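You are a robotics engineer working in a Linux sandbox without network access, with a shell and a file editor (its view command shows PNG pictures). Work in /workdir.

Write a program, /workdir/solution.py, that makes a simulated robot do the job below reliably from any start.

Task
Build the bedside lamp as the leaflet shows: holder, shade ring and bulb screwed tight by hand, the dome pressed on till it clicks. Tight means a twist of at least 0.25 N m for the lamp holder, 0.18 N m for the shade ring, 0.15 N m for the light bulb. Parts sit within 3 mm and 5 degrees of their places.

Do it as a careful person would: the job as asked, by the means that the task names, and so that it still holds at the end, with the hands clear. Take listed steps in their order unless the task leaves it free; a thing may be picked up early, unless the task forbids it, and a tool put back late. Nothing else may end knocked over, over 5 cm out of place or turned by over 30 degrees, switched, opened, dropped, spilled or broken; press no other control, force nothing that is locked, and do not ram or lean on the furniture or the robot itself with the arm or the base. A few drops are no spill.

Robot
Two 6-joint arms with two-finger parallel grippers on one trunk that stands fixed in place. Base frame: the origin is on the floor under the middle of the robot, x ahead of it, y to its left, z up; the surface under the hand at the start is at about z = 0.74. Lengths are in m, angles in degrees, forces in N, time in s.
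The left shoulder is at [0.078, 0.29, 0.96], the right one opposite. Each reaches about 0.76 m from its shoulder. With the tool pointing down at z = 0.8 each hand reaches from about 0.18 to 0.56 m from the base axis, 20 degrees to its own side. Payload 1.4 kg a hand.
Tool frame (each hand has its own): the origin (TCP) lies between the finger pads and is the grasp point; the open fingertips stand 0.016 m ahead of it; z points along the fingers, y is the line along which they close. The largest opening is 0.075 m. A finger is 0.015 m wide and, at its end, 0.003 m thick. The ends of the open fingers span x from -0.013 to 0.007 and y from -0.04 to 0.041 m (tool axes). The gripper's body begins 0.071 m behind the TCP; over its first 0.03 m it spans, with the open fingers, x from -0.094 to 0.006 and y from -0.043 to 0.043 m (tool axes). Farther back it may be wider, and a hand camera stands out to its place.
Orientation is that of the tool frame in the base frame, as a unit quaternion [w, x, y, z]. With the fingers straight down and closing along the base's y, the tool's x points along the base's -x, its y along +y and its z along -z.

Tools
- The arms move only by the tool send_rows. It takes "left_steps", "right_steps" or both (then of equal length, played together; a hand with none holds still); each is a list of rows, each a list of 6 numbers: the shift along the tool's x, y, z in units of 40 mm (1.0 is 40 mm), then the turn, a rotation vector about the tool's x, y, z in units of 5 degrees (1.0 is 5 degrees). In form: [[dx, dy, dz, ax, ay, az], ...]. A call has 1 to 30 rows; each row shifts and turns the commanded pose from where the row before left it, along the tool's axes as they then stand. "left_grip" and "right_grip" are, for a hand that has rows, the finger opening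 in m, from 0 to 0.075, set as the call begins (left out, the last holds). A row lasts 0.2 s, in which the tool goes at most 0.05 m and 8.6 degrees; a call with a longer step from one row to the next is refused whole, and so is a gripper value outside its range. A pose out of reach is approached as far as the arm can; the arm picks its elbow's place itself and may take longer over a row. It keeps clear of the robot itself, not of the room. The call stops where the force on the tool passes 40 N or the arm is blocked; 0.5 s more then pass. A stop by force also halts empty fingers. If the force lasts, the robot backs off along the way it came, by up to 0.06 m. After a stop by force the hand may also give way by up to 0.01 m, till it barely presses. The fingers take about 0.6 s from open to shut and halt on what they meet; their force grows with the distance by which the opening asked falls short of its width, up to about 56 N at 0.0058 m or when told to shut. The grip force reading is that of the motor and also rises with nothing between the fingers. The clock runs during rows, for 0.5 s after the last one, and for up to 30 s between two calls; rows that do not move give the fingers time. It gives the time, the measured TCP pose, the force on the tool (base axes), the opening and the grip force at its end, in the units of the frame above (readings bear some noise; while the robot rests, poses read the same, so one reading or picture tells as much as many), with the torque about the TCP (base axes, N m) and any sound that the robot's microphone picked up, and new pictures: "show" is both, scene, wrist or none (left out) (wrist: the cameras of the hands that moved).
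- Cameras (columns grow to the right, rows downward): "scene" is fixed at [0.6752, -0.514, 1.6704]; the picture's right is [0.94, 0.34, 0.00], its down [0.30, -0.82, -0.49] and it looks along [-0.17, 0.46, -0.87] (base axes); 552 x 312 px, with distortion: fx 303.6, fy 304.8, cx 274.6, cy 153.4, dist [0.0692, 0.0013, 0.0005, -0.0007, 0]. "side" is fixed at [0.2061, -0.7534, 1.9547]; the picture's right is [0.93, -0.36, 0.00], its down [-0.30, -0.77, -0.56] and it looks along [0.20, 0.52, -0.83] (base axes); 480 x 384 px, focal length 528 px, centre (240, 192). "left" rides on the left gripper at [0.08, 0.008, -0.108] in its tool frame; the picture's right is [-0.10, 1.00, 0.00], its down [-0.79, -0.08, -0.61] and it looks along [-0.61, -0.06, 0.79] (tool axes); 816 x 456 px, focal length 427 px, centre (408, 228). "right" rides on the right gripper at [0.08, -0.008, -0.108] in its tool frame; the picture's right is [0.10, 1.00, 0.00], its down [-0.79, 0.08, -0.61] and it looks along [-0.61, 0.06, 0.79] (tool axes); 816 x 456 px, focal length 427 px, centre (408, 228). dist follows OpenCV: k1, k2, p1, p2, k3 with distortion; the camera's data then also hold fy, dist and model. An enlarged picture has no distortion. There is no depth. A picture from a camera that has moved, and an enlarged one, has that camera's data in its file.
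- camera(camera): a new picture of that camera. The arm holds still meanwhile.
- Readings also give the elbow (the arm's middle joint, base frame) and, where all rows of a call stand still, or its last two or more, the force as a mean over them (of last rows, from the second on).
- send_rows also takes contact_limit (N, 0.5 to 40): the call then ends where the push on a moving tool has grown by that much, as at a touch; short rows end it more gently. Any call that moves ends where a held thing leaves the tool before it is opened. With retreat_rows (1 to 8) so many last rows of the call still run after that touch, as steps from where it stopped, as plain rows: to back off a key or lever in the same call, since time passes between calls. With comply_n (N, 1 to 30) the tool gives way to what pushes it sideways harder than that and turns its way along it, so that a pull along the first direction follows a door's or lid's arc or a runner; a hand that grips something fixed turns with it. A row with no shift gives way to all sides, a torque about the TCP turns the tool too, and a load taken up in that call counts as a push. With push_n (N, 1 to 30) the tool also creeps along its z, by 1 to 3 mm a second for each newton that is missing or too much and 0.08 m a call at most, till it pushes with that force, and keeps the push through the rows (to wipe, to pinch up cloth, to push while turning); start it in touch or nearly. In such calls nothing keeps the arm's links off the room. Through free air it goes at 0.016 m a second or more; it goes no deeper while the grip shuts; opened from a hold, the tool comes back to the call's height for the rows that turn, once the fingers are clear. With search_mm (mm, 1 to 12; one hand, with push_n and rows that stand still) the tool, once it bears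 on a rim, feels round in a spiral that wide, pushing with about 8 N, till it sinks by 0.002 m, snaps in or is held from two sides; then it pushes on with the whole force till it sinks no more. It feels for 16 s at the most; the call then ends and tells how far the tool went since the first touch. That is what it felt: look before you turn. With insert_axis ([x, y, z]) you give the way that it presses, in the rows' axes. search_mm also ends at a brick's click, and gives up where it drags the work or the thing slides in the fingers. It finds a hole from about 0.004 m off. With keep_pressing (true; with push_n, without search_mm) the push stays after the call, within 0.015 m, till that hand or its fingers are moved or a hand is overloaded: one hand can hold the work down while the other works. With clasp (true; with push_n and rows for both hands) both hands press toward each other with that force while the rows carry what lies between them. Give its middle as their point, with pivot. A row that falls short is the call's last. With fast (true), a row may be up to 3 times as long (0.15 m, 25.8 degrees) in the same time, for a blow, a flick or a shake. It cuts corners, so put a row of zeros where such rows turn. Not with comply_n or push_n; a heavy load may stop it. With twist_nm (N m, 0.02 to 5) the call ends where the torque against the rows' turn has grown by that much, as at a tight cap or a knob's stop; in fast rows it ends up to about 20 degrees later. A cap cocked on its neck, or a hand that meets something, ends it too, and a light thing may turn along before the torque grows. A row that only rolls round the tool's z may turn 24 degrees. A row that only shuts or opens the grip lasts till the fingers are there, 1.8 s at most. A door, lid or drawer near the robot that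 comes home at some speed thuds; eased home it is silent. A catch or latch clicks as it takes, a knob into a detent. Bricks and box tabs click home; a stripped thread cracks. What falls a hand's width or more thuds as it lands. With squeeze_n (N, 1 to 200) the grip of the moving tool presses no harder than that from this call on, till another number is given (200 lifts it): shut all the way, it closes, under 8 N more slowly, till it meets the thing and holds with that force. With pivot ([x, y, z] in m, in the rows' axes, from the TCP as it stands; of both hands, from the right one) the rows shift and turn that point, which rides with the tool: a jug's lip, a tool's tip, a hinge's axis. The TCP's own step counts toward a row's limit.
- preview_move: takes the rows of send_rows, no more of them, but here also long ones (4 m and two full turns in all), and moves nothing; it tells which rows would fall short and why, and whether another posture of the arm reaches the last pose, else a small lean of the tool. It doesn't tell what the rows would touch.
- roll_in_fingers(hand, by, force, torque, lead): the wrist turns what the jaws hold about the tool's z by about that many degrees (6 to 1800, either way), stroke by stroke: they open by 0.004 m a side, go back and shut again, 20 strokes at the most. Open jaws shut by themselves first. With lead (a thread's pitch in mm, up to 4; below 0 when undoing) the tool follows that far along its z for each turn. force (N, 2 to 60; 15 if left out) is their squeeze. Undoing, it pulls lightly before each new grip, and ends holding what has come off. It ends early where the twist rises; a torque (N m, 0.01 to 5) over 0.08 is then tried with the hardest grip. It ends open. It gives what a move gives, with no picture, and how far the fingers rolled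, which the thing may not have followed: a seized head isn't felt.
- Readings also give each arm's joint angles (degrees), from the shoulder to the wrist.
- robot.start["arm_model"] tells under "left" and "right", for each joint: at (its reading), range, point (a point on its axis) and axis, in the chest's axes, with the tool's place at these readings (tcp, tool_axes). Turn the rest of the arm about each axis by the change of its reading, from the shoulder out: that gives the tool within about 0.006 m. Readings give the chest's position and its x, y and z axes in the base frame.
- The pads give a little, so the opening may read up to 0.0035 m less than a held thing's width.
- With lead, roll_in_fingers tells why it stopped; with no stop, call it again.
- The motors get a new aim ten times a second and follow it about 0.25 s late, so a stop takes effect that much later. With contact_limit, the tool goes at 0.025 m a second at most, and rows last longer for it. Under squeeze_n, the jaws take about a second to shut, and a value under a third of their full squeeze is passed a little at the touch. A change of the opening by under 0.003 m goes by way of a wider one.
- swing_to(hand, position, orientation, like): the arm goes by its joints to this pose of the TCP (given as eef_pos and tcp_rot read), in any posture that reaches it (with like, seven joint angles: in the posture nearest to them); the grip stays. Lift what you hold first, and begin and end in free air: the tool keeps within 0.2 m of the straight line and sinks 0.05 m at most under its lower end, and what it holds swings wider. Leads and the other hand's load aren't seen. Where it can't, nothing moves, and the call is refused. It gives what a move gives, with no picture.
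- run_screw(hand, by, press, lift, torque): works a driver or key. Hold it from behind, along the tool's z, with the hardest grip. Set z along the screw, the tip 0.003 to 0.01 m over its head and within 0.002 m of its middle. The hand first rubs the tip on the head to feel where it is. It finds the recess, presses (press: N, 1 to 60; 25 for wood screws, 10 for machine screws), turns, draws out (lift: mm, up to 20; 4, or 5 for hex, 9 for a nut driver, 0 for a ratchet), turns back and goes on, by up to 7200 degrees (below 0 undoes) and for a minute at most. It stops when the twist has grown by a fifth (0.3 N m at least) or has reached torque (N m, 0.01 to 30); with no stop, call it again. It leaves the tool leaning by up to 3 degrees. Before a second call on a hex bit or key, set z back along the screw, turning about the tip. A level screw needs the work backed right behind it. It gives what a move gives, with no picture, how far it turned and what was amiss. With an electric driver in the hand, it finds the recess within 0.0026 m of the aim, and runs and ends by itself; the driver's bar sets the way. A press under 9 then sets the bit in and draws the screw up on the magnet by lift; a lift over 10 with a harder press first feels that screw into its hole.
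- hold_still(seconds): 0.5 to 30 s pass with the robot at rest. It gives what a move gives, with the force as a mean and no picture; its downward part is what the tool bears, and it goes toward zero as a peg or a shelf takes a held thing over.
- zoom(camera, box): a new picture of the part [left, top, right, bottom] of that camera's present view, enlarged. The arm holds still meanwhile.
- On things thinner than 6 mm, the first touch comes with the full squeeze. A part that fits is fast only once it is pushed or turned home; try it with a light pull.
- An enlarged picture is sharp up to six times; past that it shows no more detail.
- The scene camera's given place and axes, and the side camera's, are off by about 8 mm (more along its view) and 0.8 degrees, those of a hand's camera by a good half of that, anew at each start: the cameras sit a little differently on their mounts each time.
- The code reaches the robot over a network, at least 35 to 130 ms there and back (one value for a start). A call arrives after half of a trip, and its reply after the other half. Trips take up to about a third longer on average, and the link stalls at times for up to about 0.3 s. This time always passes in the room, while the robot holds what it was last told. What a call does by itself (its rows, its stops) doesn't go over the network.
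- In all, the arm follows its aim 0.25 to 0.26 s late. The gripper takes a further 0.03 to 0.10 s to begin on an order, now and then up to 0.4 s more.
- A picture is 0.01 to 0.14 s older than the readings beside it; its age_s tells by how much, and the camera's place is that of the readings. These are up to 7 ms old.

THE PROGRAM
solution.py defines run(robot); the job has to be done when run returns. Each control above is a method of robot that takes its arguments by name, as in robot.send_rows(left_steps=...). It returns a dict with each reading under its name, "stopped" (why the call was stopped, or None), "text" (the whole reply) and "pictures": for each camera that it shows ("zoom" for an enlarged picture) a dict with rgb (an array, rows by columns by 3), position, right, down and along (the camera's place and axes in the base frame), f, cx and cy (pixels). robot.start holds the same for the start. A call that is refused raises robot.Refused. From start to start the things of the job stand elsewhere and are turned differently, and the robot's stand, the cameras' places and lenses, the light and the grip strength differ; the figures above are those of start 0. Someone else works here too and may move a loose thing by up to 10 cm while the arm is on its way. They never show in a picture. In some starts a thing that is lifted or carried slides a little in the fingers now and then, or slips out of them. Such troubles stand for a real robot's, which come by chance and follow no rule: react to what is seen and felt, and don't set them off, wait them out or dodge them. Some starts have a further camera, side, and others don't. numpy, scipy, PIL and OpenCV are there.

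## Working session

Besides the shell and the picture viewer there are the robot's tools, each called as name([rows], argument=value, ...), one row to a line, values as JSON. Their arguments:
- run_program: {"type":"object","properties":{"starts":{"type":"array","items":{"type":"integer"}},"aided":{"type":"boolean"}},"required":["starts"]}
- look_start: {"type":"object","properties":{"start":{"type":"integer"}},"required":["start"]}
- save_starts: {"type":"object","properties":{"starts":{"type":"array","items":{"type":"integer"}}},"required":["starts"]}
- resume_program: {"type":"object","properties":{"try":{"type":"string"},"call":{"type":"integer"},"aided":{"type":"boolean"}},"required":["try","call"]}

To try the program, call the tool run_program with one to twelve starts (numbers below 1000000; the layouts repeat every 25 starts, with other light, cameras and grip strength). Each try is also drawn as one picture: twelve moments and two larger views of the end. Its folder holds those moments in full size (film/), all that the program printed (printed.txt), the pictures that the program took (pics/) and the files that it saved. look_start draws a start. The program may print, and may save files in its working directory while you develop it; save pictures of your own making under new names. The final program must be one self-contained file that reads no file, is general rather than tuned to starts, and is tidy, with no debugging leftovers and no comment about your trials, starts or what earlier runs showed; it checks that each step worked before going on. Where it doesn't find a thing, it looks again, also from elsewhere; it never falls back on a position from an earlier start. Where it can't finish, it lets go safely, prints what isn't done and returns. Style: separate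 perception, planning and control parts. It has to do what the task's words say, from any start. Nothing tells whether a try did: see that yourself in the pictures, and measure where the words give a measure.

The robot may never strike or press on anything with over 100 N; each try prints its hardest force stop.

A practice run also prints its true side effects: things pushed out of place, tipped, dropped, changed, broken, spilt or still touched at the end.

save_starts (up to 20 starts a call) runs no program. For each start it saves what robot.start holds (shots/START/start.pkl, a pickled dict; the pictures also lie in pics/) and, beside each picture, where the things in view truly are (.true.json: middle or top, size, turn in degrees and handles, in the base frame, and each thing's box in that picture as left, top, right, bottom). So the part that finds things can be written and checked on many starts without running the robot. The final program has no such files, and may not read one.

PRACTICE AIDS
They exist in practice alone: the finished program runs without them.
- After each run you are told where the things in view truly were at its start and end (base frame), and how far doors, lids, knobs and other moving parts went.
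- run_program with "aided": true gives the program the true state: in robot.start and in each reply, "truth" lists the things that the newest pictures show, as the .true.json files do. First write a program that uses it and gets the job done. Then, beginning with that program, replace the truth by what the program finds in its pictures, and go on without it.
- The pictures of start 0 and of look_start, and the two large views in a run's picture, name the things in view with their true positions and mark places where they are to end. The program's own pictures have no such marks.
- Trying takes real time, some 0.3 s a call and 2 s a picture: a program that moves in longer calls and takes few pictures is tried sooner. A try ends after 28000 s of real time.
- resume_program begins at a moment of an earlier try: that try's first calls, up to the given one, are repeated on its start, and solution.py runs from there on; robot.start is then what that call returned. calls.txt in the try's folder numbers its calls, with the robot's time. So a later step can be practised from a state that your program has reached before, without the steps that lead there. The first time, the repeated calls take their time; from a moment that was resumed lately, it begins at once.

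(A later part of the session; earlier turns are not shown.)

run_program(starts=[4,9,11,17,24,7,12,14,15,16,20,21], aided=true)

```text
start 4: the program ran to its end; ended at 2084 s after 1279 calls; force stops 0; side effects: none; picture: runs/042_start4/film.png
truly, at the start (base frame, m): lamp foot middle [0.674, -0.045, 0.811], turned -43.0 degrees; foot cover middle [0.427, 0.097, 0.757], turned -79.0 degrees; brass collar middle [0.502, -0.032, 0.745], turned -86.0 degrees; wooden sleeve middle [0.523, 0.219, 0.76], turned 165.0 degrees; green bead middle [0.627, 0.124, 0.752], turned -59.0 degrees; brass collar middle [0.661, 0.271, 0.745], turned 78.0 degrees; dark spacer middle [0.53, -0.208, 0.745], turned 7.0 degrees; lamp shade middle [0.68, -0.362, 0.76], turned -27.0 degrees; lamp holder middle [0.391, -0.21, 0.762], turned 100.0 degrees; shade ring middle [0.513, -0.32, 0.748], turned -85.0 degrees; light bulb middle [0.348, -0.327, 0.778], turned 66.0 degrees; opal dome middle [0.479, -0.462, 0.778], turned -102.0 degrees; bulb stand middle [0.395, -0.32, 0.751], turned -90.0 degrees
truly, at the end (base frame, m): lamp foot middle [0.433, 0.071, 0.811], turned -55.0 degrees; foot cover middle [0.433, 0.071, 0.759], turned -86.0 degrees; brass collar middle [0.433, 0.071, 0.781], turned -75.0 degrees; wooden sleeve middle [0.433, 0.071, 0.807], turned 141.0 degrees; green bead middle [0.433, 0.071, 0.839], turned -166.0 degrees; brass collar middle [0.434, 0.07, 0.856], turned 40.0 degrees; dark spacer middle [0.434, 0.07, 0.867], turned 17.0 degrees; lamp shade middle [0.434, 0.071, 0.908], turned -57.0 degrees; lamp holder middle [0.433, 0.071, 0.894], turned 159.0 degrees; shade ring middle [0.433, 0.071, 0.899], turned 11.0 degrees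; light bulb middle [0.433, 0.071, 0.931], turned -166.0 degrees; opal dome middle [0.434, 0.071, 0.959], turned -35.0 degrees; bulb stand middle [0.395, -0.32, 0.751], turned -90.0 degrees
Step 4 (bead): the lamp is not seen under the bead.
Step 4 (bead): the left arm was stopped on its way.
The lamp is built.

start 9: the program ran to its end; ended at 1771 s after 1148 calls; force stops 0; side effects: none; picture: runs/042_start9/film.png
truly, at the start (base frame, m): lamp foot middle [0.57, -0.153, 0.811], turned 158.0 degrees; foot cover middle [0.555, 0.141, 0.757], turned 8.0 degrees; brass collar middle [0.451, -0.088, 0.745], turned -172.0 degrees; wooden sleeve middle [0.562, 0.264, 0.76], turned 156.0 degrees; green bead middle [0.437, 0.236, 0.752], turned -47.0 degrees; brass collar middle [0.444, 0.093, 0.745], turned -156.0 degrees; dark spacer middle [0.483, 0.016, 0.745], turned -45.0 degrees; lamp shade middle [0.685, -0.352, 0.76], turned 8.0 degrees; lamp holder middle [0.391, -0.225, 0.762], turned -98.0 degrees; shade ring middle [0.493, -0.365, 0.748], turned -101.0 degrees; light bulb middle [0.36, -0.306, 0.778], turned -115.0 degrees; opal dome middle [0.507, -0.527, 0.778], turned 78.0 degrees; bulb stand middle [0.403, -0.301, 0.751], turned -98.0 degrees
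truly, at the end (base frame, m): lamp foot middle [0.485, -0.179, 0.811], turned -173.0 degrees; foot cover middle [0.485, -0.18, 0.759], turned -20.0 degrees; brass collar middle [0.486, -0.179, 0.856], turned -126.0 degrees; wooden sleeve middle [0.486, -0.179, 0.807], turned 121.0 degrees; green bead middle [0.486, -0.179, 0.839], turned -90.0 degrees; brass collar middle [0.486, -0.179, 0.781], turned 174.0 degrees; dark spacer middle [0.486, -0.179, 0.867], turned -70.0 degrees; lamp shade middle [0.485, -0.18, 0.908], turned -9.0 degrees; lamp holder middle [0.485, -0.179, 0.894], turned -56.0 degrees; shade ring middle [0.485, -0.179, 0.899], turned -30.0 degrees; light bulb middle [0.485, -0.179, 0.931], turned -33.0 degrees; opal dome middle [0.485, -0.18, 0.959], turned 121.0 degrees; bulb stand middle [0.403, -0.301, 0.751], turned -98.0 degrees
Step 5 (collar): the collar is not in the fingers.
The lamp is built.

start 11: the program ran to its end; ended at 2028 s after 1384 calls; force stops 0; side effects: none; picture: runs/042_start11/film.png
truly, at the start (base frame, m): lamp foot middle [0.706, -0.009, 0.811], turned -26.0 degrees; foot cover middle [0.736, 0.223, 0.757], turned -135.0 degrees; brass collar middle [0.469, 0.301, 0.745], turned -169.0 degrees; wooden sleeve middle [0.583, 0.156, 0.76], turned -10.0 degrees; green bead middle [0.522, 0.025, 0.752], turned -106.0 degrees; brass collar middle [0.456, 0.393, 0.745], turned -176.0 degrees; dark spacer middle [0.452, 0.073, 0.745], turned -78.0 degrees; lamp shade middle [0.739, -0.242, 0.76], turned 33.0 degrees; lamp holder middle [0.51, -0.098, 0.762], turned -174.0 degrees; shade ring middle [0.548, -0.186, 0.748], turned -97.0 degrees; light bulb middle [0.421, -0.213, 0.783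], turned -88.0 degrees; opal dome middle [0.509, -0.352, 0.778], turned -161.0 degrees; bulb stand middle [0.421, -0.213, 0.751], turned -88.0 degrees
truly, at the end (base frame, m): lamp foot middle [0.457, -0.071, 0.811], turned -23.0 degrees; foot cover middle [0.458, -0.07, 0.759], turned -168.0 degrees; brass collar middle [0.458, -0.071, 0.856], turned 144.0 degrees; wooden sleeve middle [0.458, -0.071, 0.807], turned -40.0 degrees; green bead middle [0.457, -0.071, 0.839], turned -101.0 degrees; brass collar middle [0.458, -0.07, 0.781], turned 132.0 degrees; dark spacer middle [0.457, -0.071, 0.867], turned -97.0 degrees; lamp shade middle [0.457, -0.07, 0.908], turned -156.0 degrees; lamp holder middle [0.457, -0.071, 0.894], turned -99.0 degrees; shade ring middle [0.457, -0.071, 0.899], turned -64.0 degrees; light bulb middle [0.457, -0.071, 0.931], turned -12.0 degrees; opal dome middle [0.457, -0.07, 0.959], turned -124.0 degrees; bulb stand middle [0.421, -0.212, 0.751], turned -88.0 degrees
Step 4 (bead): the left arm was stopped on its way.
The lamp is built.

start 17: the program ran to its end; ended at 764 s after 385 calls; force stops 0; side effects: none; picture: runs/042_start17/film.png
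truly, at the start (base frame, m): lamp foot middle [0.472, 0.025, 0.811], turned -54.0 degrees; foot cover middle [0.309, 0.113, 0.757], turned -48.0 degrees; brass collar middle [0.396, 0.31, 0.745], turned -121.0 degrees; wooden sleeve middle [0.453, 0.277, 0.76], turned 7.0 degrees; green bead middle [0.206, 0.053, 0.752], turned -143.0 degrees; brass collar middle [0.582, 0.062, 0.745], turned 102.0 degrees; dark spacer middle [0.347, -0.062, 0.745], turned -45.0 degrees; lamp shade middle [0.693, -0.076, 0.76], turned -64.0 degrees; lamp holder middle [0.442, -0.119, 0.762], turned -152.0 degrees; shade ring middle [0.533, -0.191, 0.748], turned 49.0 degrees; light bulb middle [0.534, -0.313, 0.778], turned -141.0 degrees; opal dome middle [0.721, -0.361, 0.778], turned -87.0 degrees; bulb stand middle [0.574, -0.296, 0.751], turned -50.0 degrees; leaflet middle [0.699, 0.229, 0.873], turned -46.0 degrees
truly, at the end (base frame, m): lamp foot middle [0.417, 0.022, 0.811], turned -55.0 degrees; foot cover middle [0.417, 0.022, 0.759], turned -77.0 degrees; brass collar middle [0.418, 0.022, 0.781], turned -161.0 degrees; wooden sleeve middle [0.417, 0.023, 0.807], turned -28.0 degrees; green bead middle [0.206, 0.053, 0.752], turned -143.0 degrees; brass collar middle [0.582, 0.062, 0.745], turned 102.0 degrees; dark spacer middle [0.347, -0.062, 0.745], turned -45.0 degrees; lamp shade middle [0.693, -0.076, 0.76], turned -64.0 degrees; lamp holder middle [0.442, -0.119, 0.762], turned -152.0 degrees; shade ring middle [0.533, -0.191, 0.748], turned 49.0 degrees; light bulb middle [0.534, -0.313, 0.778], turned -141.0 degrees; opal dome middle [0.721, -0.361, 0.778], turned -87.0 degrees
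Step 1 (cover): the foot is not where it was.
Step 4 (bead): no bead is found that a hand can take.
Step 4 (bead): no bead is found that a hand can take.
Step 4 (bead): no bead is found that a hand can take.
Step 4 (bead): no bead is found that a hand can take.
Step 4 (bead): no bead is found that a hand can take.
Not done: bead, collar, spacer, holder, shade, ring, bulb, dome.

start 24: the program ran to its end; ended at 1887 s after 1263 calls; force stops 0; side effects: none; picture: runs/042_start24/film.png
truly, at the start (base frame, m): lamp foot middle [0.422, -0.104, 0.811], turned -120.0 degrees; foot cover middle [0.674, 0.262, 0.757], turned 55.0 degrees; brass collar middle [0.617, -0.044, 0.745], turned -141.0 degrees; wooden sleeve middle [0.593, -0.12, 0.76], turned 1.0 degrees; green bead middle [0.428, 0.098, 0.752], turned 151.0 degrees; brass collar middle [0.615, 0.069, 0.745], turned 34.0 degrees; dark spacer middle [0.505, 0.182, 0.745], turned 176.0 degrees; lamp shade middle [0.677, -0.348, 0.76], turned -94.0 degrees; lamp holder middle [0.404, -0.255, 0.762], turned -14.0 degrees; shade ring middle [0.52, -0.269, 0.748], turned -36.0 degrees; light bulb middle [0.441, -0.465, 0.759], turned 49.0 degrees; opal dome middle [0.523, -0.521, 0.778], turned -97.0 degrees; bulb stand middle [0.397, -0.399, 0.751], turned -87.0 degrees
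truly, at the end (base frame, m): lamp foot middle [0.429, -0.068, 0.811], turned -126.0 degrees; foot cover middle [0.428, -0.068, 0.759], turned 10.0 degrees; brass collar middle [0.428, -0.069, 0.781], turned -137.0 degrees; wooden sleeve middle [0.429, -0.068, 0.807], turned 9.0 degrees; green bead middle [0.429, -0.068, 0.839], turned 133.0 degrees; brass collar middle [0.429, -0.068, 0.856], turned 6.0 degrees; dark spacer middle [0.429, -0.068, 0.867], turned 139.0 degrees; lamp shade middle [0.429, -0.069, 0.908], turned -164.0 degrees; lamp holder middle [0.429, -0.068, 0.894], turned 81.0 degrees; shade ring middle [0.429, -0.068, 0.899], turned 38.0 degrees; light bulb middle [0.429, -0.068, 0.931], turned -121.0 degrees; opal dome middle [0.429, -0.069, 0.959], turned -37.0 degrees; bulb stand middle [0.397, -0.399, 0.751], turned -87.0 degrees
Step 5 (collar): the collar is not where it was.
The lamp is built.

start 7: the program ran to its end; ended at 1688 s after 1125 calls; force stops 0; side effects: none; picture: runs/042_start7/film.png
truly, at the start (base frame, m): lamp foot middle [0.59, 0.002, 0.811], turned 100.0 degrees; foot cover middle [0.429, 0.046, 0.757], turned -8.0 degrees; brass collar middle [0.544, 0.126, 0.745], turned 81.0 degrees; wooden sleeve middle [0.328, 0.246, 0.76], turned 162.0 degrees; green bead middle [0.597, 0.334, 0.752], turned -123.0 degrees; brass collar middle [0.512, 0.409, 0.745], turned 152.0 degrees; dark spacer middle [0.312, 0.067, 0.745], turned -148.0 degrees; lamp shade middle [0.625, -0.197, 0.76], turned -32.0 degrees; lamp holder middle [0.419, -0.138, 0.762], turned 64.0 degrees; shade ring middle [0.456, -0.227, 0.748], turned -126.0 degrees; light bulb middle [0.322, -0.16, 0.778], turned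 69.0 degrees; opal dome middle [0.365, -0.361, 0.778], turned -12.0 degrees; bulb stand middle [0.345, -0.22, 0.751], turned -90.0 degrees
truly, at the end (base frame, m): lamp foot middle [0.429, 0.044, 0.811], turned 107.0 degrees; foot cover middle [0.429, 0.044, 0.759], turned -16.0 degrees; brass collar middle [0.43, 0.045, 0.781], turned 64.0 degrees; wooden sleeve middle [0.43, 0.045, 0.807], turned 172.0 degrees; green bead middle [0.43, 0.044, 0.839], turned -166.0 degrees; brass collar middle [0.43, 0.044, 0.856], turned 100.0 degrees; dark spacer middle [0.43, 0.044, 0.867], turned -163.0 degrees; lamp shade middle [0.429, 0.044, 0.908], turned 50.0 degrees; lamp holder middle [0.429, 0.044, 0.894], turned 142.0 degrees; shade ring middle [0.429, 0.044, 0.899], turned -61.0 degrees; light bulb middle [0.429, 0.044, 0.931], turned 152.0 degrees; opal dome middle [0.429, 0.044, 0.959], turned 42.0 degrees; bulb stand middle [0.345, -0.22, 0.751], turned -90.0 degrees
The lamp is built.

start 12: the program ran to its end; ended at 1768 s after 1157 calls; force stops 0; side effects: none; picture: runs/042_start12/film.png
truly, at the start (base frame, m): lamp foot middle [0.501, -0.183, 0.811], turned 108.0 degrees; foot cover middle [0.367, 0.0, 0.757], turned -109.0 degrees; brass collar middle [0.313, 0.173, 0.745], turned -75.0 degrees; wooden sleeve middle [0.524, -0.002, 0.76], turned 44.0 degrees; green bead middle [0.622, -0.1, 0.752], turned 52.0 degrees; brass collar middle [0.451, 0.158, 0.745], turned 85.0 degrees; dark spacer middle [0.602, 0.13, 0.745], turned -96.0 degrees; lamp shade middle [0.655, -0.389, 0.76], turned 4.0 degrees; lamp holder middle [0.337, -0.131, 0.762], turned -85.0 degrees; shade ring middle [0.479, -0.374, 0.748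], turned 3.0 degrees; light bulb middle [0.365, -0.366, 0.778], turned 30.0 degrees; opal dome middle [0.424, -0.54, 0.778], turned -75.0 degrees; bulb stand middle [0.394, -0.332, 0.751], turned -99.0 degrees
truly, at the end (base frame, m): lamp foot middle [0.439, -0.074, 0.811], turned 114.0 degrees; foot cover middle [0.439, -0.074, 0.759], turned -124.0 degrees; brass collar middle [0.439, -0.074, 0.856], turned -107.0 degrees; wooden sleeve middle [0.439, -0.073, 0.807], turned 30.0 degrees; green bead middle [0.439, -0.074, 0.839], turned 60.0 degrees; brass collar middle [0.439, -0.074, 0.781], turned 66.0 degrees; dark spacer middle [0.439, -0.074, 0.867], turned -127.0 degrees; lamp shade middle [0.438, -0.073, 0.908], turned 44.0 degrees; lamp holder middle [0.439, -0.074, 0.894], turned -39.0 degrees; shade ring middle [0.439, -0.074, 0.899], turned 144.0 degrees; light bulb middle [0.439, -0.074, 0.931], turned 123.0 degrees; opal dome middle [0.438, -0.073, 0.959], turned -11.0 degrees; bulb stand middle [0.394, -0.332, 0.751], turned -99.0 degrees
Step 11 (dome): the fingers missed the dome.
The lamp is built.

start 14: the program ran to its end; ended at 1783 s after 1167 calls; force stops 0; side effects: none; picture: runs/042_start14/film.png
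truly, at the start (base frame, m): lamp foot middle [0.457, -0.085, 0.811], turned -91.0 degrees; foot cover middle [0.304, -0.103, 0.757], turned 96.0 degrees; brass collar middle [0.29, 0.302, 0.745], turned 76.0 degrees; wooden sleeve middle [0.462, 0.179, 0.76], turned -82.0 degrees; green bead middle [0.583, -0.153, 0.752], turned 111.0 degrees; brass collar middle [0.511, 0.118, 0.745], turned 139.0 degrees; dark spacer middle [0.568, 0.221, 0.745], turned -59.0 degrees; lamp shade middle [0.565, -0.341, 0.76], turned -139.0 degrees; lamp holder middle [0.318, -0.218, 0.762], turned -82.0 degrees; shade ring middle [0.399, -0.233, 0.748], turned 180.0 degrees; light bulb middle [0.287, -0.3, 0.783], turned -115.0 degrees; opal dome middle [0.37, -0.527, 0.778], turned -6.0 degrees; bulb stand middle [0.287, -0.3, 0.751], turned -115.0 degrees
truly, at the end (base frame, m): lamp foot middle [0.404, 0.035, 0.811], turned -86.0 degrees; foot cover middle [0.404, 0.035, 0.759], turned 121.0 degrees; brass collar middle [0.405, 0.034, 0.856], turned 96.0 degrees; wooden sleeve middle [0.405, 0.035, 0.807], turned -113.0 degrees; green bead middle [0.404, 0.035, 0.839], turned 139.0 degrees; brass collar middle [0.404, 0.035, 0.781], turned 122.0 degrees; dark spacer middle [0.405, 0.035, 0.867], turned -91.0 degrees; lamp shade middle [0.405, 0.034, 0.908], turned -117.0 degrees; lamp holder middle [0.404, 0.035, 0.894], turned 3.0 degrees; shade ring middle [0.404, 0.035, 0.899], turned -88.0 degrees; light bulb middle [0.404, 0.035, 0.931], turned -92.0 degrees; opal dome middle [0.405, 0.034, 0.959], turned 76.0 degrees; bulb stand middle [0.289, -0.301, 0.751], turned -116.0 degrees
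Step 1 (cover): the foot is not where it was.
The lamp is built.

start 15: the program ran to its end; ended at 1588 s after 875 calls; force stops 0; side effects: none; picture: runs/042_start15/film.png
truly, at the start (base frame, m): lamp foot middle [0.533, 0.191, 0.811], turned -101.0 degrees; foot cover middle [0.247, 0.027, 0.757], turned 100.0 degrees; brass collar middle [0.425, -0.043, 0.745], turned 55.0 degrees; wooden sleeve middle [0.452, 0.293, 0.76], turned 145.0 degrees; green bead middle [0.32, 0.147, 0.752], turned -106.0 degrees; brass collar middle [0.533, 0.058, 0.745], turned -20.0 degrees; dark spacer middle [0.357, 0.025, 0.745], turned -4.0 degrees; lamp shade middle [0.431, -0.172, 0.76], turned 0.0 degrees; lamp holder middle [0.279, -0.12, 0.762], turned 84.0 degrees; shade ring middle [0.381, -0.328, 0.748], turned -116.0 degrees; light bulb middle [0.268, -0.202, 0.778], turned 117.0 degrees; opal dome middle [0.385, -0.491, 0.778], turned -71.0 degrees; bulb stand middle [0.245, -0.32, 0.751], turned -90.0 degrees
truly, at the end (base frame, m): lamp foot middle [0.431, 0.123, 0.811], turned -88.0 degrees; foot cover middle [0.431, 0.123, 0.759], turned 167.0 degrees; brass collar middle [0.431, 0.123, 0.781], turned 72.0 degrees; wooden sleeve middle [0.431, 0.122, 0.807], turned 119.0 degrees; green bead middle [0.431, 0.123, 0.839], turned -78.0 degrees; brass collar middle [0.431, 0.123, 0.856], turned -56.0 degrees; dark spacer middle [0.431, 0.123, 0.867], turned 14.0 degrees; lamp shade middle [0.43, 0.123, 0.908], turned 37.0 degrees; lamp holder middle [0.431, 0.123, 0.894], turned -148.0 degrees; shade ring middle [0.434, 0.122, 0.916], turned -133.0 degrees; light bulb middle [0.268, -0.202, 0.778], turned 117.0 degrees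; opal dome middle [0.385, -0.491, 0.778], turned -71.0 degrees; bulb stand middle [0.245, -0.32, 0.751], turned -90.0 degrees
Step 1 (cover): the right arm was stopped on its way.
Step 9 (ring): the ring is not where it was.
Step 9 (ring): the ring is not where it was.
Step 9 (ring): the ring is not where it was.
Step 9 (ring): the ring is not where it was.
Step 9 (ring): the ring is not where it was.
Not done: ring, bulb, dome.

start 16: the program ran to its end; ended at 1678 s after 970 calls; force stops 0; side effects: none; picture: runs/042_start16/film.png
truly, at the start (base frame, m): lamp foot middle [0.658, 0.07, 0.811], turned -113.0 degrees; foot cover middle [0.518, 0.342, 0.757], turned -95.0 degrees; brass collar middle [0.393, 0.165, 0.745], turned 12.0 degrees; wooden sleeve middle [0.365, 0.021, 0.76], turned -109.0 degrees; green bead middle [0.381, 0.236, 0.752], turned 71.0 degrees; brass collar middle [0.479, 0.013, 0.745], turned 145.0 degrees; dark spacer middle [0.614, 0.211, 0.745], turned -152.0 degrees; lamp shade middle [0.642, -0.176, 0.76], turned -123.0 degrees; lamp holder middle [0.5, -0.085, 0.762], turned -164.0 degrees; shade ring middle [0.478, -0.217, 0.748], turned -80.0 degrees; light bulb middle [0.352, -0.348, 0.778], turned 74.0 degrees; opal dome middle [0.552, -0.441, 0.778], turned 121.0 degrees; bulb stand middle [0.395, -0.22, 0.751], turned -90.0 degrees
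truly, at the end (base frame, m): lamp foot middle [0.434, 0.089, 0.811], turned -112.0 degrees; foot cover middle [0.434, 0.088, 0.759], turned -127.0 degrees; brass collar middle [0.433, 0.089, 0.781], turned 39.0 degrees; wooden sleeve middle [0.434, 0.089, 0.807], turned -110.0 degrees; green bead middle [0.434, 0.089, 0.839], turned 53.0 degrees; brass collar middle [0.434, 0.089, 0.856], turned 82.0 degrees; dark spacer middle [0.434, 0.089, 0.867], turned -178.0 degrees; lamp shade middle [0.434, 0.089, 0.908], turned -99.0 degrees; lamp holder middle [0.434, 0.089, 0.894], turned -87.0 degrees; shade ring middle [0.437, 0.088, 0.916], turned -96.0 degrees; light bulb middle [0.352, -0.348, 0.778], turned 74.0 degrees; opal dome middle [0.552, -0.441, 0.778], turned 121.0 degrees
Step 6 (spacer): the spacer is not where it was.
Step 6 (spacer): the spacer is not where it was.
Step 9 (ring): the ring is not where it was.
Step 9 (ring): the right arm was stopped on its way.
Step 9 (ring): no ring is found that a hand can take.
Step 9 (ring): no ring is found that a hand can take.
Step 9 (ring): no ring is found that a hand can take.
too many troubles

start 20: the program ran to its end; ended at 1729 s after 1144 calls; force stops 0; side effects: none; picture: runs/042_start20/film.png
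truly, at the start (base frame, m): lamp foot middle [0.321, -0.145, 0.811], turned 150.0 degrees; foot cover middle [0.317, 0.029, 0.757], turned 16.0 degrees; brass collar middle [0.53, 0.187, 0.745], turned -168.0 degrees; wooden sleeve middle [0.494, 0.109, 0.76], turned 138.0 degrees; green bead middle [0.541, -0.026, 0.752], turned 152.0 degrees; brass collar middle [0.521, 0.045, 0.745], turned 52.0 degrees; dark spacer middle [0.348, 0.186, 0.745], turned -177.0 degrees; lamp shade middle [0.588, -0.427, 0.76], turned -72.0 degrees; lamp holder middle [0.306, -0.273, 0.762], turned -77.0 degrees; shade ring middle [0.42, -0.397, 0.748], turned -96.0 degrees; light bulb middle [0.291, -0.355, 0.778], turned 6.0 degrees; opal dome middle [0.361, -0.597, 0.778], turned 130.0 degrees; bulb stand middle [0.31, -0.392, 0.751], turned -107.0 degrees
truly, at the end (base frame, m): lamp foot middle [0.356, -0.127, 0.811], turned 148.0 degrees; foot cover middle [0.356, -0.127, 0.759], turned -16.0 degrees; brass collar middle [0.356, -0.127, 0.781], turned 149.0 degrees; wooden sleeve middle [0.355, -0.127, 0.807], turned 105.0 degrees; green bead middle [0.356, -0.126, 0.839], turned 128.0 degrees; brass collar middle [0.356, -0.126, 0.856], turned 23.0 degrees; dark spacer middle [0.356, -0.126, 0.867], turned 152.0 degrees; lamp shade middle [0.356, -0.127, 0.908], turned -10.0 degrees; lamp holder middle [0.356, -0.127, 0.894], turned -19.0 degrees; shade ring middle [0.356, -0.127, 0.899], turned -18.0 degrees; light bulb middle [0.356, -0.127, 0.931], turned 179.0 degrees; opal dome middle [0.356, -0.127, 0.959], turned -154.0 degrees; bulb stand middle [0.31, -0.392, 0.751], turned -107.0 degrees
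Step 2 (collar): the collar is not where it was.
The lamp is built.

start 21: the program ran to its end; ended at 2086 s after 1320 calls; force stops 0; side effects: none; picture: runs/042_start21/film.png
truly, at the start (base frame, m): lamp foot middle [0.623, -0.113, 0.811], turned -179.0 degrees; foot cover middle [0.407, -0.05, 0.757], turned 166.0 degrees; brass collar middle [0.394, 0.08, 0.745], turned 49.0 degrees; wooden sleeve middle [0.509, 0.188, 0.76], turned 86.0 degrees; green bead middle [0.571, 0.014, 0.752], turned -18.0 degrees; brass collar middle [0.367, 0.138, 0.745], turned -59.0 degrees; dark spacer middle [0.555, 0.093, 0.745], turned 55.0 degrees; lamp shade middle [0.658, -0.444, 0.76], turned 171.0 degrees; lamp holder middle [0.43, -0.28, 0.762], turned -101.0 degrees; shade ring middle [0.43, -0.389, 0.748], turned -177.0 degrees; light bulb middle [0.328, -0.486, 0.778], turned -170.0 degrees; opal dome middle [0.455, -0.602, 0.778], turned -77.0 degrees; bulb stand middle [0.345, -0.37, 0.751], turned -90.0 degrees
truly, at the end (base frame, m): lamp foot middle [0.394, -0.116, 0.811], turned 177.0 degrees; foot cover middle [0.394, -0.117, 0.759], turned 156.0 degrees; brass collar middle [0.395, -0.117, 0.856], turned 27.0 degrees; wooden sleeve middle [0.394, -0.117, 0.807], turned 49.0 degrees; green bead middle [0.394, -0.116, 0.839], turned -45.0 degrees; brass collar middle [0.395, -0.116, 0.781], turned -85.0 degrees; dark spacer middle [0.395, -0.117, 0.867], turned 21.0 degrees; lamp shade middle [0.394, -0.116, 0.908], turned 95.0 degrees; lamp holder middle [0.394, -0.116, 0.894], turned -9.0 degrees; shade ring middle [0.394, -0.116, 0.899], turned 16.0 degrees; light bulb middle [0.394, -0.116, 0.931], turned -68.0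 degrees; opal dome middle [0.394, -0.116, 0.959], turned -14.0 degrees; bulb stand middle [0.345, -0.37, 0.751], turned -90.0 degrees
Step 1 (cover): the cover is not in the fingers.
Step 9 (ring): the lamp is not seen under the ring.
Step 9 (ring): the ring cannot be brought to the lamp.
The lamp is built.
```

```bash
cd /workdir; ls; wc -l src/*.py; for s in 15 16 17; do echo "=== $s"; grep -E "^(scene|STOCK|DRAG|SEAT|TROUBLE|real|RECOUNT|NO POST|  TEXT)" runs/042_start$s/log.txt | cut -c1-260; done
```

```text
build.sh
dev
pics
runs
shots
solution.py
src
start0
view
   385 src/a_head.py
   528 src/b_see.py
   333 src/c_plan.py
   242 src/d_move.py
   681 src/e_job.py
  2169 total
=== 15
scene ['dome', 'cover', 'spacer', 'shade', 'sleeve', 'stand', 'ring', 'foot', 'holder', 'collar', 'collar'] missing ['bead', 'bulb']
STOCK missing [] dome[ 8.7 -0.7  0. ] cover[ 5.7 -0.6  0. ] spacer[6.1 0.3 0. ] shade[7.1 0.7 0. ] sleeve[ 3.2 -0.9  0. ] stand[ 7.6 -0.8  0. ] ring[ 7.7 -0.2  0. ] holder[6.9 0.1 0. ] collar[ 6.  -0.2  0. ] collar[5.  0.4 0. ] bead[ 5.  -0.8  0. ] bulb[ 7.2 -
DRAG left [538.6 191.3 740. ] [428.6 111.3 740. ] 9
  TEXT 178.8 right hand out of reach, approached as far as the arm can: row 16 (row 16: the arm would meet the robot's body; short by 0.031 m and 5.0 degrees)
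TROUBLE cover the right arm was stopped on its way t 170.6 178.8 ['build:2152', 'perform:2102', 'lead_in:1973', 'gauge:1951', 'watch:1943', 'goto:1742']
RECOUNT right [-1.   0.6  2.   0.1  1.1 -0. ]
STOCK missing [] dome[ 9.1 -0.7  0. ] spacer[5.8 0.5 0. ] shade[7.2 0.9 0. ] sleeve[2.7 0.  0. ] stand[ 7.8 -1.3  0. ] ring[ 8.  -0.2  0. ] holder[ 6.8 -0.   0. ] collar[5.9 0.1 0. ] collar[5.2 1.4 0. ] bead[ 5.  -0.8  0. ] bulb[6.8 0.2 0. ] foot[-97.4 -69.7  
SEAT cover -0.35 t 288.3 foot [431. 122. 740.] tilt 0 yaw -87.0; cover [431. 123. 742.] tilt 0 yaw 167.0
SEAT collar 0.21 t 358.4 foot [431. 122. 740.] tilt 0 yaw -87.0; collar [431. 123. 776.] tilt 0 yaw 73.0; collar [533.  58. 740.] tilt 0 yaw -20.0
SEAT sleeve 0.69 t 405.4 foot [431. 122. 740.] tilt 0 yaw -87.0; sleeve [431. 122. 787.] tilt 0 yaw 120.0
SEAT bead 0.43 t 460.8 foot [431. 122. 740.] tilt 0 yaw -87.0; bead [431. 123. 827.] tilt 0 yaw -76.0
SEAT collar -0.64 t 513.6 foot [431. 122. 740.] tilt 0 yaw -87.0; collar [431. 123. 776.] tilt 0 yaw 73.0; collar [431. 123. 851.] tilt 0 yaw -54.0
SEAT spacer -0.57 t 573.2 foot [431. 122. 740.] tilt 0 yaw -87.0; spacer [431. 122. 862.] tilt 0 yaw 16.0
SEAT holder -0.15 t 946.0 foot [431. 123. 740.] tilt 0 yaw -88.0; holder [431. 123. 872.] tilt 0 yaw -148.0
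SEAT shade -0.45 t 1001.6 foot [431. 123. 740.] tilt 0 yaw -88.0; shade [430. 123. 888.] tilt 0 yaw 37.0
TROUBLE ring the ring is not where it was t 1097.3 1091.2 ['build:2152', 'perform:2120', 'screw:2054', 'regrasp:2027', 'reach_for:1771', 'refit:1702']
STOCK missing [] dome[ 9.3 -0.9  0. ] stand[ 8.3 -1.   0. ] bulb[ 7.2 -1.2  0. ] ring[240.5  93.8  24.6] foot[-97.6 -69.9   0. ] cover[188.4  94.1   2. ] collar[-97.6  63.1  36. ] sleeve[ -16.6 -171.9   47. ] bead[115.4 -25.9  87. ] collar[-97.6  63.1 111. ] s
TROUBLE ring the ring is not where it was t 1192.7 1236.1 ['build:2152', 'perform:2101', 'pick:1803', 'move_aside:1812', 'lift:1816', 'reach_for:1771', 'refit:1702']
STOCK missing [] dome[ 9.3 -0.9  0. ] stand[ 8.3 -1.   0. ] bulb[ 7.2 -1.2  0. ] ring[243.3  12.5  24.6] foot[-96.2 -69.1   0. ] cover[189.8  94.9   2. ] collar[-96.2  63.9  36. ] sleeve[ -15.2 -171.1   47. ] bead[116.8 -25.1  87. ] collar[-96.2  63.9 111. ] s
TROUBLE ring the ring is not where it was t 1312.0 1350.8 ['build:2152', 'perform:2101', 'pick:1802', 'lift:1816', 'reach_for:1771', 'refit:1702']
STOCK missing [] dome[ 9.3 -0.9  0. ] stand[ 8.3 -1.   0. ] bulb[ 7.2 -1.2  0. ] ring[260.1 323.9  24.6] foot[-96.4 -69.9   0. ] cover[189.6  94.1   2. ] collar[-96.4  63.1  36. ] sleeve[ -15.4 -171.9   47. ] bead[116.6 -25.9  87. ] collar[-96.4  63.1 111. ] s
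TROUBLE ring the ring is not where it was t 1425.6 1462.2 ['build:2152', 'perform:2101', 'pick:1803', 'move_aside:1812', 'lift:1816', 'reach_for:1771', 'refit:1702']
STOCK missing [] dome[ 9.3 -0.9  0. ] stand[ 8.3 -1.   0. ] bulb[ 7.2 -1.2  0. ] ring[267.9 104.   24.6] foot[-96.  -68.7   0. ] cover[190.   95.3   2. ] collar[-96.   64.3  36. ] sleeve[ -15.  -170.7   47. ] bead[117.  -24.7  87. ] collar[-96.   64.3 111. ] s
TROUBLE ring the ring is not where it was t 1540.7 1579.5 ['build:2152', 'perform:2101', 'pick:1803', 'move_aside:1812', 'lift:1816', 'reach_for:1771', 'refit:1702']
real 1864.72 cpu 271.23 {'send_rows': array([ 586. , 1211.9]), 'zoom': array([88. , 50.4]), 'camera': array([201., 135.])}
=== 16
scene ['dome', 'stand', 'holder', 'bead', 'collar', 'sleeve', 'collar', 'bulb', 'ring', 'spacer', 'foot', 'shade', 'cover'] missing []
STOCK missing [] dome[9.3 8.6 0. ] stand[9.8 7.1 0. ] holder[10.1  6.8  0. ] bead[9.2 7.  0. ] collar[9.2 6.8 0. ] sleeve[9.6 6.5 0. ] collar[9.  6.9 0. ] bulb[10.9  7.4  0. ] ring[9.6 7.1 0. ] spacer[8.3 6.9 0. ] shade[8.3 7.  0. ] cover[8.4 7.1 0. ] foot[9.9
DRAG left [667.9  78.  740. ] [467.9 108.  740. ] 12
DRAG right [468.  112.9 740. ] [438.   92.9 740. ] 3
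SEAT cover -0.71 t 297.4 foot [434.  88. 740.] tilt 0 yaw -112.0; cover [434.  88. 742.] tilt 0 yaw -127.0
SEAT collar 0.14 t 347.2 foot [434.  88. 740.] tilt 0 yaw -112.0; collar [433.  89. 776.] tilt 0 yaw 40.0; collar [479.  13. 740.] tilt 0 yaw 145.0
SEAT sleeve 0.49 t 405.2 foot [434.  88. 740.] tilt 0 yaw -112.0; sleeve [434.  88. 787.] tilt 0 yaw -109.0
SEAT bead -0.66 t 464.9 foot [434.  88. 740.] tilt 0 yaw -112.0; bead [433.  89. 827.] tilt 0 yaw 55.0
SEAT collar -0.32 t 517.9 foot [434.  88. 740.] tilt 0 yaw -112.0; collar [433.  89. 776.] tilt 0 yaw 40.0; collar [434.  89. 851.] tilt 0 yaw 84.0
TROUBLE spacer the spacer is not where it was t 534.0 528.9 ['build:2152', 'perform:2101', 'pick:1802', 'lift:1816', 'reach_for:1771', 'refit:1702']
STOCK missing [] dome[10.2  7.8  0. ] stand[9.9 6.9 0. ] holder[10.5  6.8  0. ] bulb[11.2  6.9  0. ] ring[10.   6.9  0. ] shade[9.8 7.2 0. ] spacer[ -26.8 -907.8    0. ] foot[-213.8   24.2    0. ] cover[ -73.8 -247.8    2. ] collar[ 51.2 -70.8  36. ] sleeve[79
TROUBLE spacer the spacer is not where it was t 605.8 623.4 ['build:2152', 'perform:2101', 'pick:1802', 'lift:1816', 'reach_for:1771', 'refit:1702']
STOCK missing [] dome[10.2  7.8  0. ] stand[9.9 6.9 0. ] holder[10.5  6.8  0. ] bulb[11.2  6.9  0. ] ring[10.   6.9  0. ] shade[9.8 7.2 0. ] spacer[22.6 63.8  0. ] foot[-214.3   25.5    0. ] cover[ -74.3 -246.5    2. ] collar[ 50.7 -69.5  36. ] sleeve[78.7 74.
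SEAT spacer -1.03 t 767.6 foot [434.  88. 740.] tilt 0 yaw -112.0; spacer [434.  89. 862.] tilt 0 yaw -176.0
SEAT holder -1.14 t 1139.4 foot [434.  89. 740.] tilt 0 yaw -112.0; holder [434.  89. 872.] tilt 0 yaw -87.0
SEAT shade 0.19 t 1201.0 foot [434.  89. 740.] tilt 0 yaw -112.0; shade [434.  89. 888.] tilt 0 yaw -99.0
TROUBLE ring the ring is not where it was t 1290.7 1284.4 ['build:2152', 'perform:2120', 'screw:2054', 'regrasp:2027', 'reach_for:1771', 'refit:1702']
STOCK missing [] dome[10.   7.3  0. ] stand[9.9 6.8 0. ] bulb[11.1  6.7  0. ] ring[-200.  -254.1   24.6] foot[-214.3   25.2    0. ] cover[ -74.3 -246.8    2. ] collar[ 50.7 -69.8  36. ] sleeve[78.7 74.2 47. ] bead[  62.7 -140.8   87. ] collar[ 50.7 -69.8 111. 
  TEXT 1415.6 right hand out of reach, approached as far as the arm can: row 27 (row 27: the arm would meet the robot's body; short by 0.003 m and 3.0 degrees)
TROUBLE ring the right arm was stopped on its way t 1385.8 1415.6 ['build:2152', 'perform:2101', 'pick:1802', 'lift:1816', 'reach_for:1767', 'goto:1742']
RECOUNT right [-1.5  0.4 -0.4  0.6 -1.6 -0.2]
STOCK missing [] dome[10.   7.3  0. ] stand[9.9 6.8 0. ] bulb[11.1  6.7  0. ] ring[324.   46.1  24.6] foot[-214.7   25.1    0. ] cover[ -74.7 -246.9    2. ] collar[ 50.3 -69.9  36. ] sleeve[78.3 74.1 47. ] bead[  62.3 -140.9   87. ] collar[ 50.3 -69.9 111. ] s
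TROUBLE ring no ring is found that a hand can take t 1489.4 1492.2 ['build:2152', 'perform:2101', 'pick:1805']
STOCK missing [] dome[10.   7.3  0. ] stand[9.9 6.8 0. ] bulb[11.1  6.7  0. ] ring[324.   46.1  24.6] foot[-215.2   25.2    0. ] cover[ -75.2 -246.8    2. ] collar[ 49.8 -69.8  36. ] sleeve[77.8 74.2 47. ] bead[  61.8 -140.8   87. ] collar[ 49.8 -69.8 111. ] s
TROUBLE ring no ring is found that a hand can take t 1591.8 1594.7 ['build:2152', 'perform:2101', 'pick:1805']
STOCK missing [] dome[10.   7.3  0. ] stand[9.9 6.8 0. ] bulb[11.1  6.7  0. ] ring[324.   46.1  24.6] foot[-214.6   25.3    0. ] cover[ -74.6 -246.7    2. ] collar[ 50.4 -69.7  36. ] sleeve[78.4 74.3 47. ] bead[  62.4 -140.7   87. ] collar[ 50.4 -69.7 111. ] s
TROUBLE ring no ring is found that a hand can take t 1674.4 1677.2 ['build:2152', 'perform:2101', 'pick:1805']
real 1892.56 cpu 237.23 {'send_rows': array([ 629. , 1234.5]), 'zoom': array([102. ,  57.3]), 'camera': array([239. , 160.8])}
=== 17
scene ['ring', 'spacer', 'stand', 'holder', 'bulb', 'cover', 'collar', 'sleeve', 'collar', 'dome', 'foot', 'shade'] missing ['bead']
STOCK missing [] ring[-0.2  7.6  0. ] spacer[-1.6  4.   0. ] stand[1.3 9.1 0. ] holder[-0.6  6.5  0. ] bulb[2.4 7.6 0. ] cover[-4.3  3.9  0. ] collar[-4.3  8.3  0. ] sleeve[-8.4  4.6  0. ] collar[-8.4  3.1  0. ] dome[ 0.7 12.2  0. ] shade[-3.4  9.7  0. ] bead[
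DRAG left [469.2  31.6 740. ] [439.2  31.6 740. ] 4
TROUBLE cover the foot is not where it was t 118.6 82.3 ['build:2152', 'perform:2100', 'bring_near:1866', 'drag:1894', 'reach_for:1771', 'refit:1702']
STOCK missing [] ring[-0.4  6.6  0. ] spacer[-1.4  3.7  0. ] stand[0.9 7.9 0. ] holder[-0.7  5.7  0. ] bulb[1.6 6.5 0. ] cover[-3.6  3.8  0. ] collar[-3.9  6.9  0. ] sleeve[-7.3  3.7  0. ] collar[-7.1  2.4  0. ] dome[-0.3 10.5  0. ] shade[-3.5  8.   0. ] bead[
SEAT cover -0.18 t 293.7 foot [417.  22. 740.] tilt 0 yaw -55.0; cover [417.  22. 742.] tilt 0 yaw -77.0
SEAT collar 0.14 t 365.7 foot [417.  22. 740.] tilt 0 yaw -55.0; collar [418.  22. 776.] tilt 0 yaw -161.0; collar [582.  62. 740.] tilt 0 yaw 102.0
SEAT sleeve 0.21 t 424.7 foot [417.  22. 740.] tilt 0 yaw -55.0; sleeve [417.  23. 787.] tilt 0 yaw -28.0
TROUBLE bead no bead is found that a hand can take t 424.7 398.8 ['build:2152', 'perform:2101', 'pick:1805']
STOCK missing [] ring[-0.4  6.6  0. ] spacer[-1.6  3.6  0. ] stand[0.9 7.9 0. ] holder[-0.7  5.6  0. ] bulb[1.6 6.5 0. ] collar[-3.6  7.4  0. ] dome[-0.4 10.8  0. ] shade[-3.   8.3  0. ] bead[-3.1  1.5  0. ] foot[-57.3   1.2   0. ] cover[105.7 -86.8   2. ] col
TROUBLE bead no bead is found that a hand can take t 510.1 512.1 ['build:2152', 'perform:2101', 'pick:1805']
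STOCK missing [] ring[-0.4  6.6  0. ] spacer[-1.6  3.6  0. ] stand[0.9 7.9 0. ] holder[-0.7  5.6  0. ] bulb[1.6 6.5 0. ] collar[-3.6  7.4  0. ] dome[-0.4 10.8  0. ] shade[-3.   8.3  0. ] bead[-3.1  1.5  0. ] foot[-57.6   1.4   0. ] cover[105.4 -86.6   2. ] col
TROUBLE bead no bead is found that a hand can take t 590.6 592.3 ['build:2152', 'perform:2101', 'pick:1805']
STOCK missing [] ring[-0.4  6.6  0. ] spacer[-1.6  3.6  0. ] stand[0.9 7.9 0. ] holder[-0.7  5.6  0. ] bulb[1.6 6.5 0. ] collar[-3.6  7.4  0. ] dome[-0.4 10.8  0. ] shade[-3.   8.3  0. ] bead[-3.1  1.5  0. ] foot[-58.1   1.6   0. ] cover[104.9 -86.4   2. ] col
TROUBLE bead no bead is found that a hand can take t 670.0 671.8 ['build:2152', 'perform:2101', 'pick:1805']
STOCK missing [] ring[-0.4  6.6  0. ] spacer[-1.6  3.6  0. ] stand[0.9 7.9 0. ] holder[-0.7  5.6  0. ] bulb[1.6 6.5 0. ] collar[-3.6  7.4  0. ] dome[-0.4 10.8  0. ] shade[-3.   8.3  0. ] bead[-3.1  1.5  0. ] foot[-57.4   1.8   0. ] cover[105.6 -86.2   2. ] col
TROUBLE bead no bead is found that a hand can take t 748.6 750.4 ['build:2152', 'perform:2101', 'pick:1805']
real 802.5 cpu 141.44 {'send_rows': array([211. , 350.3]), 'zoom': array([66., 35.]), 'camera': array([108. ,  79.3])}
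```

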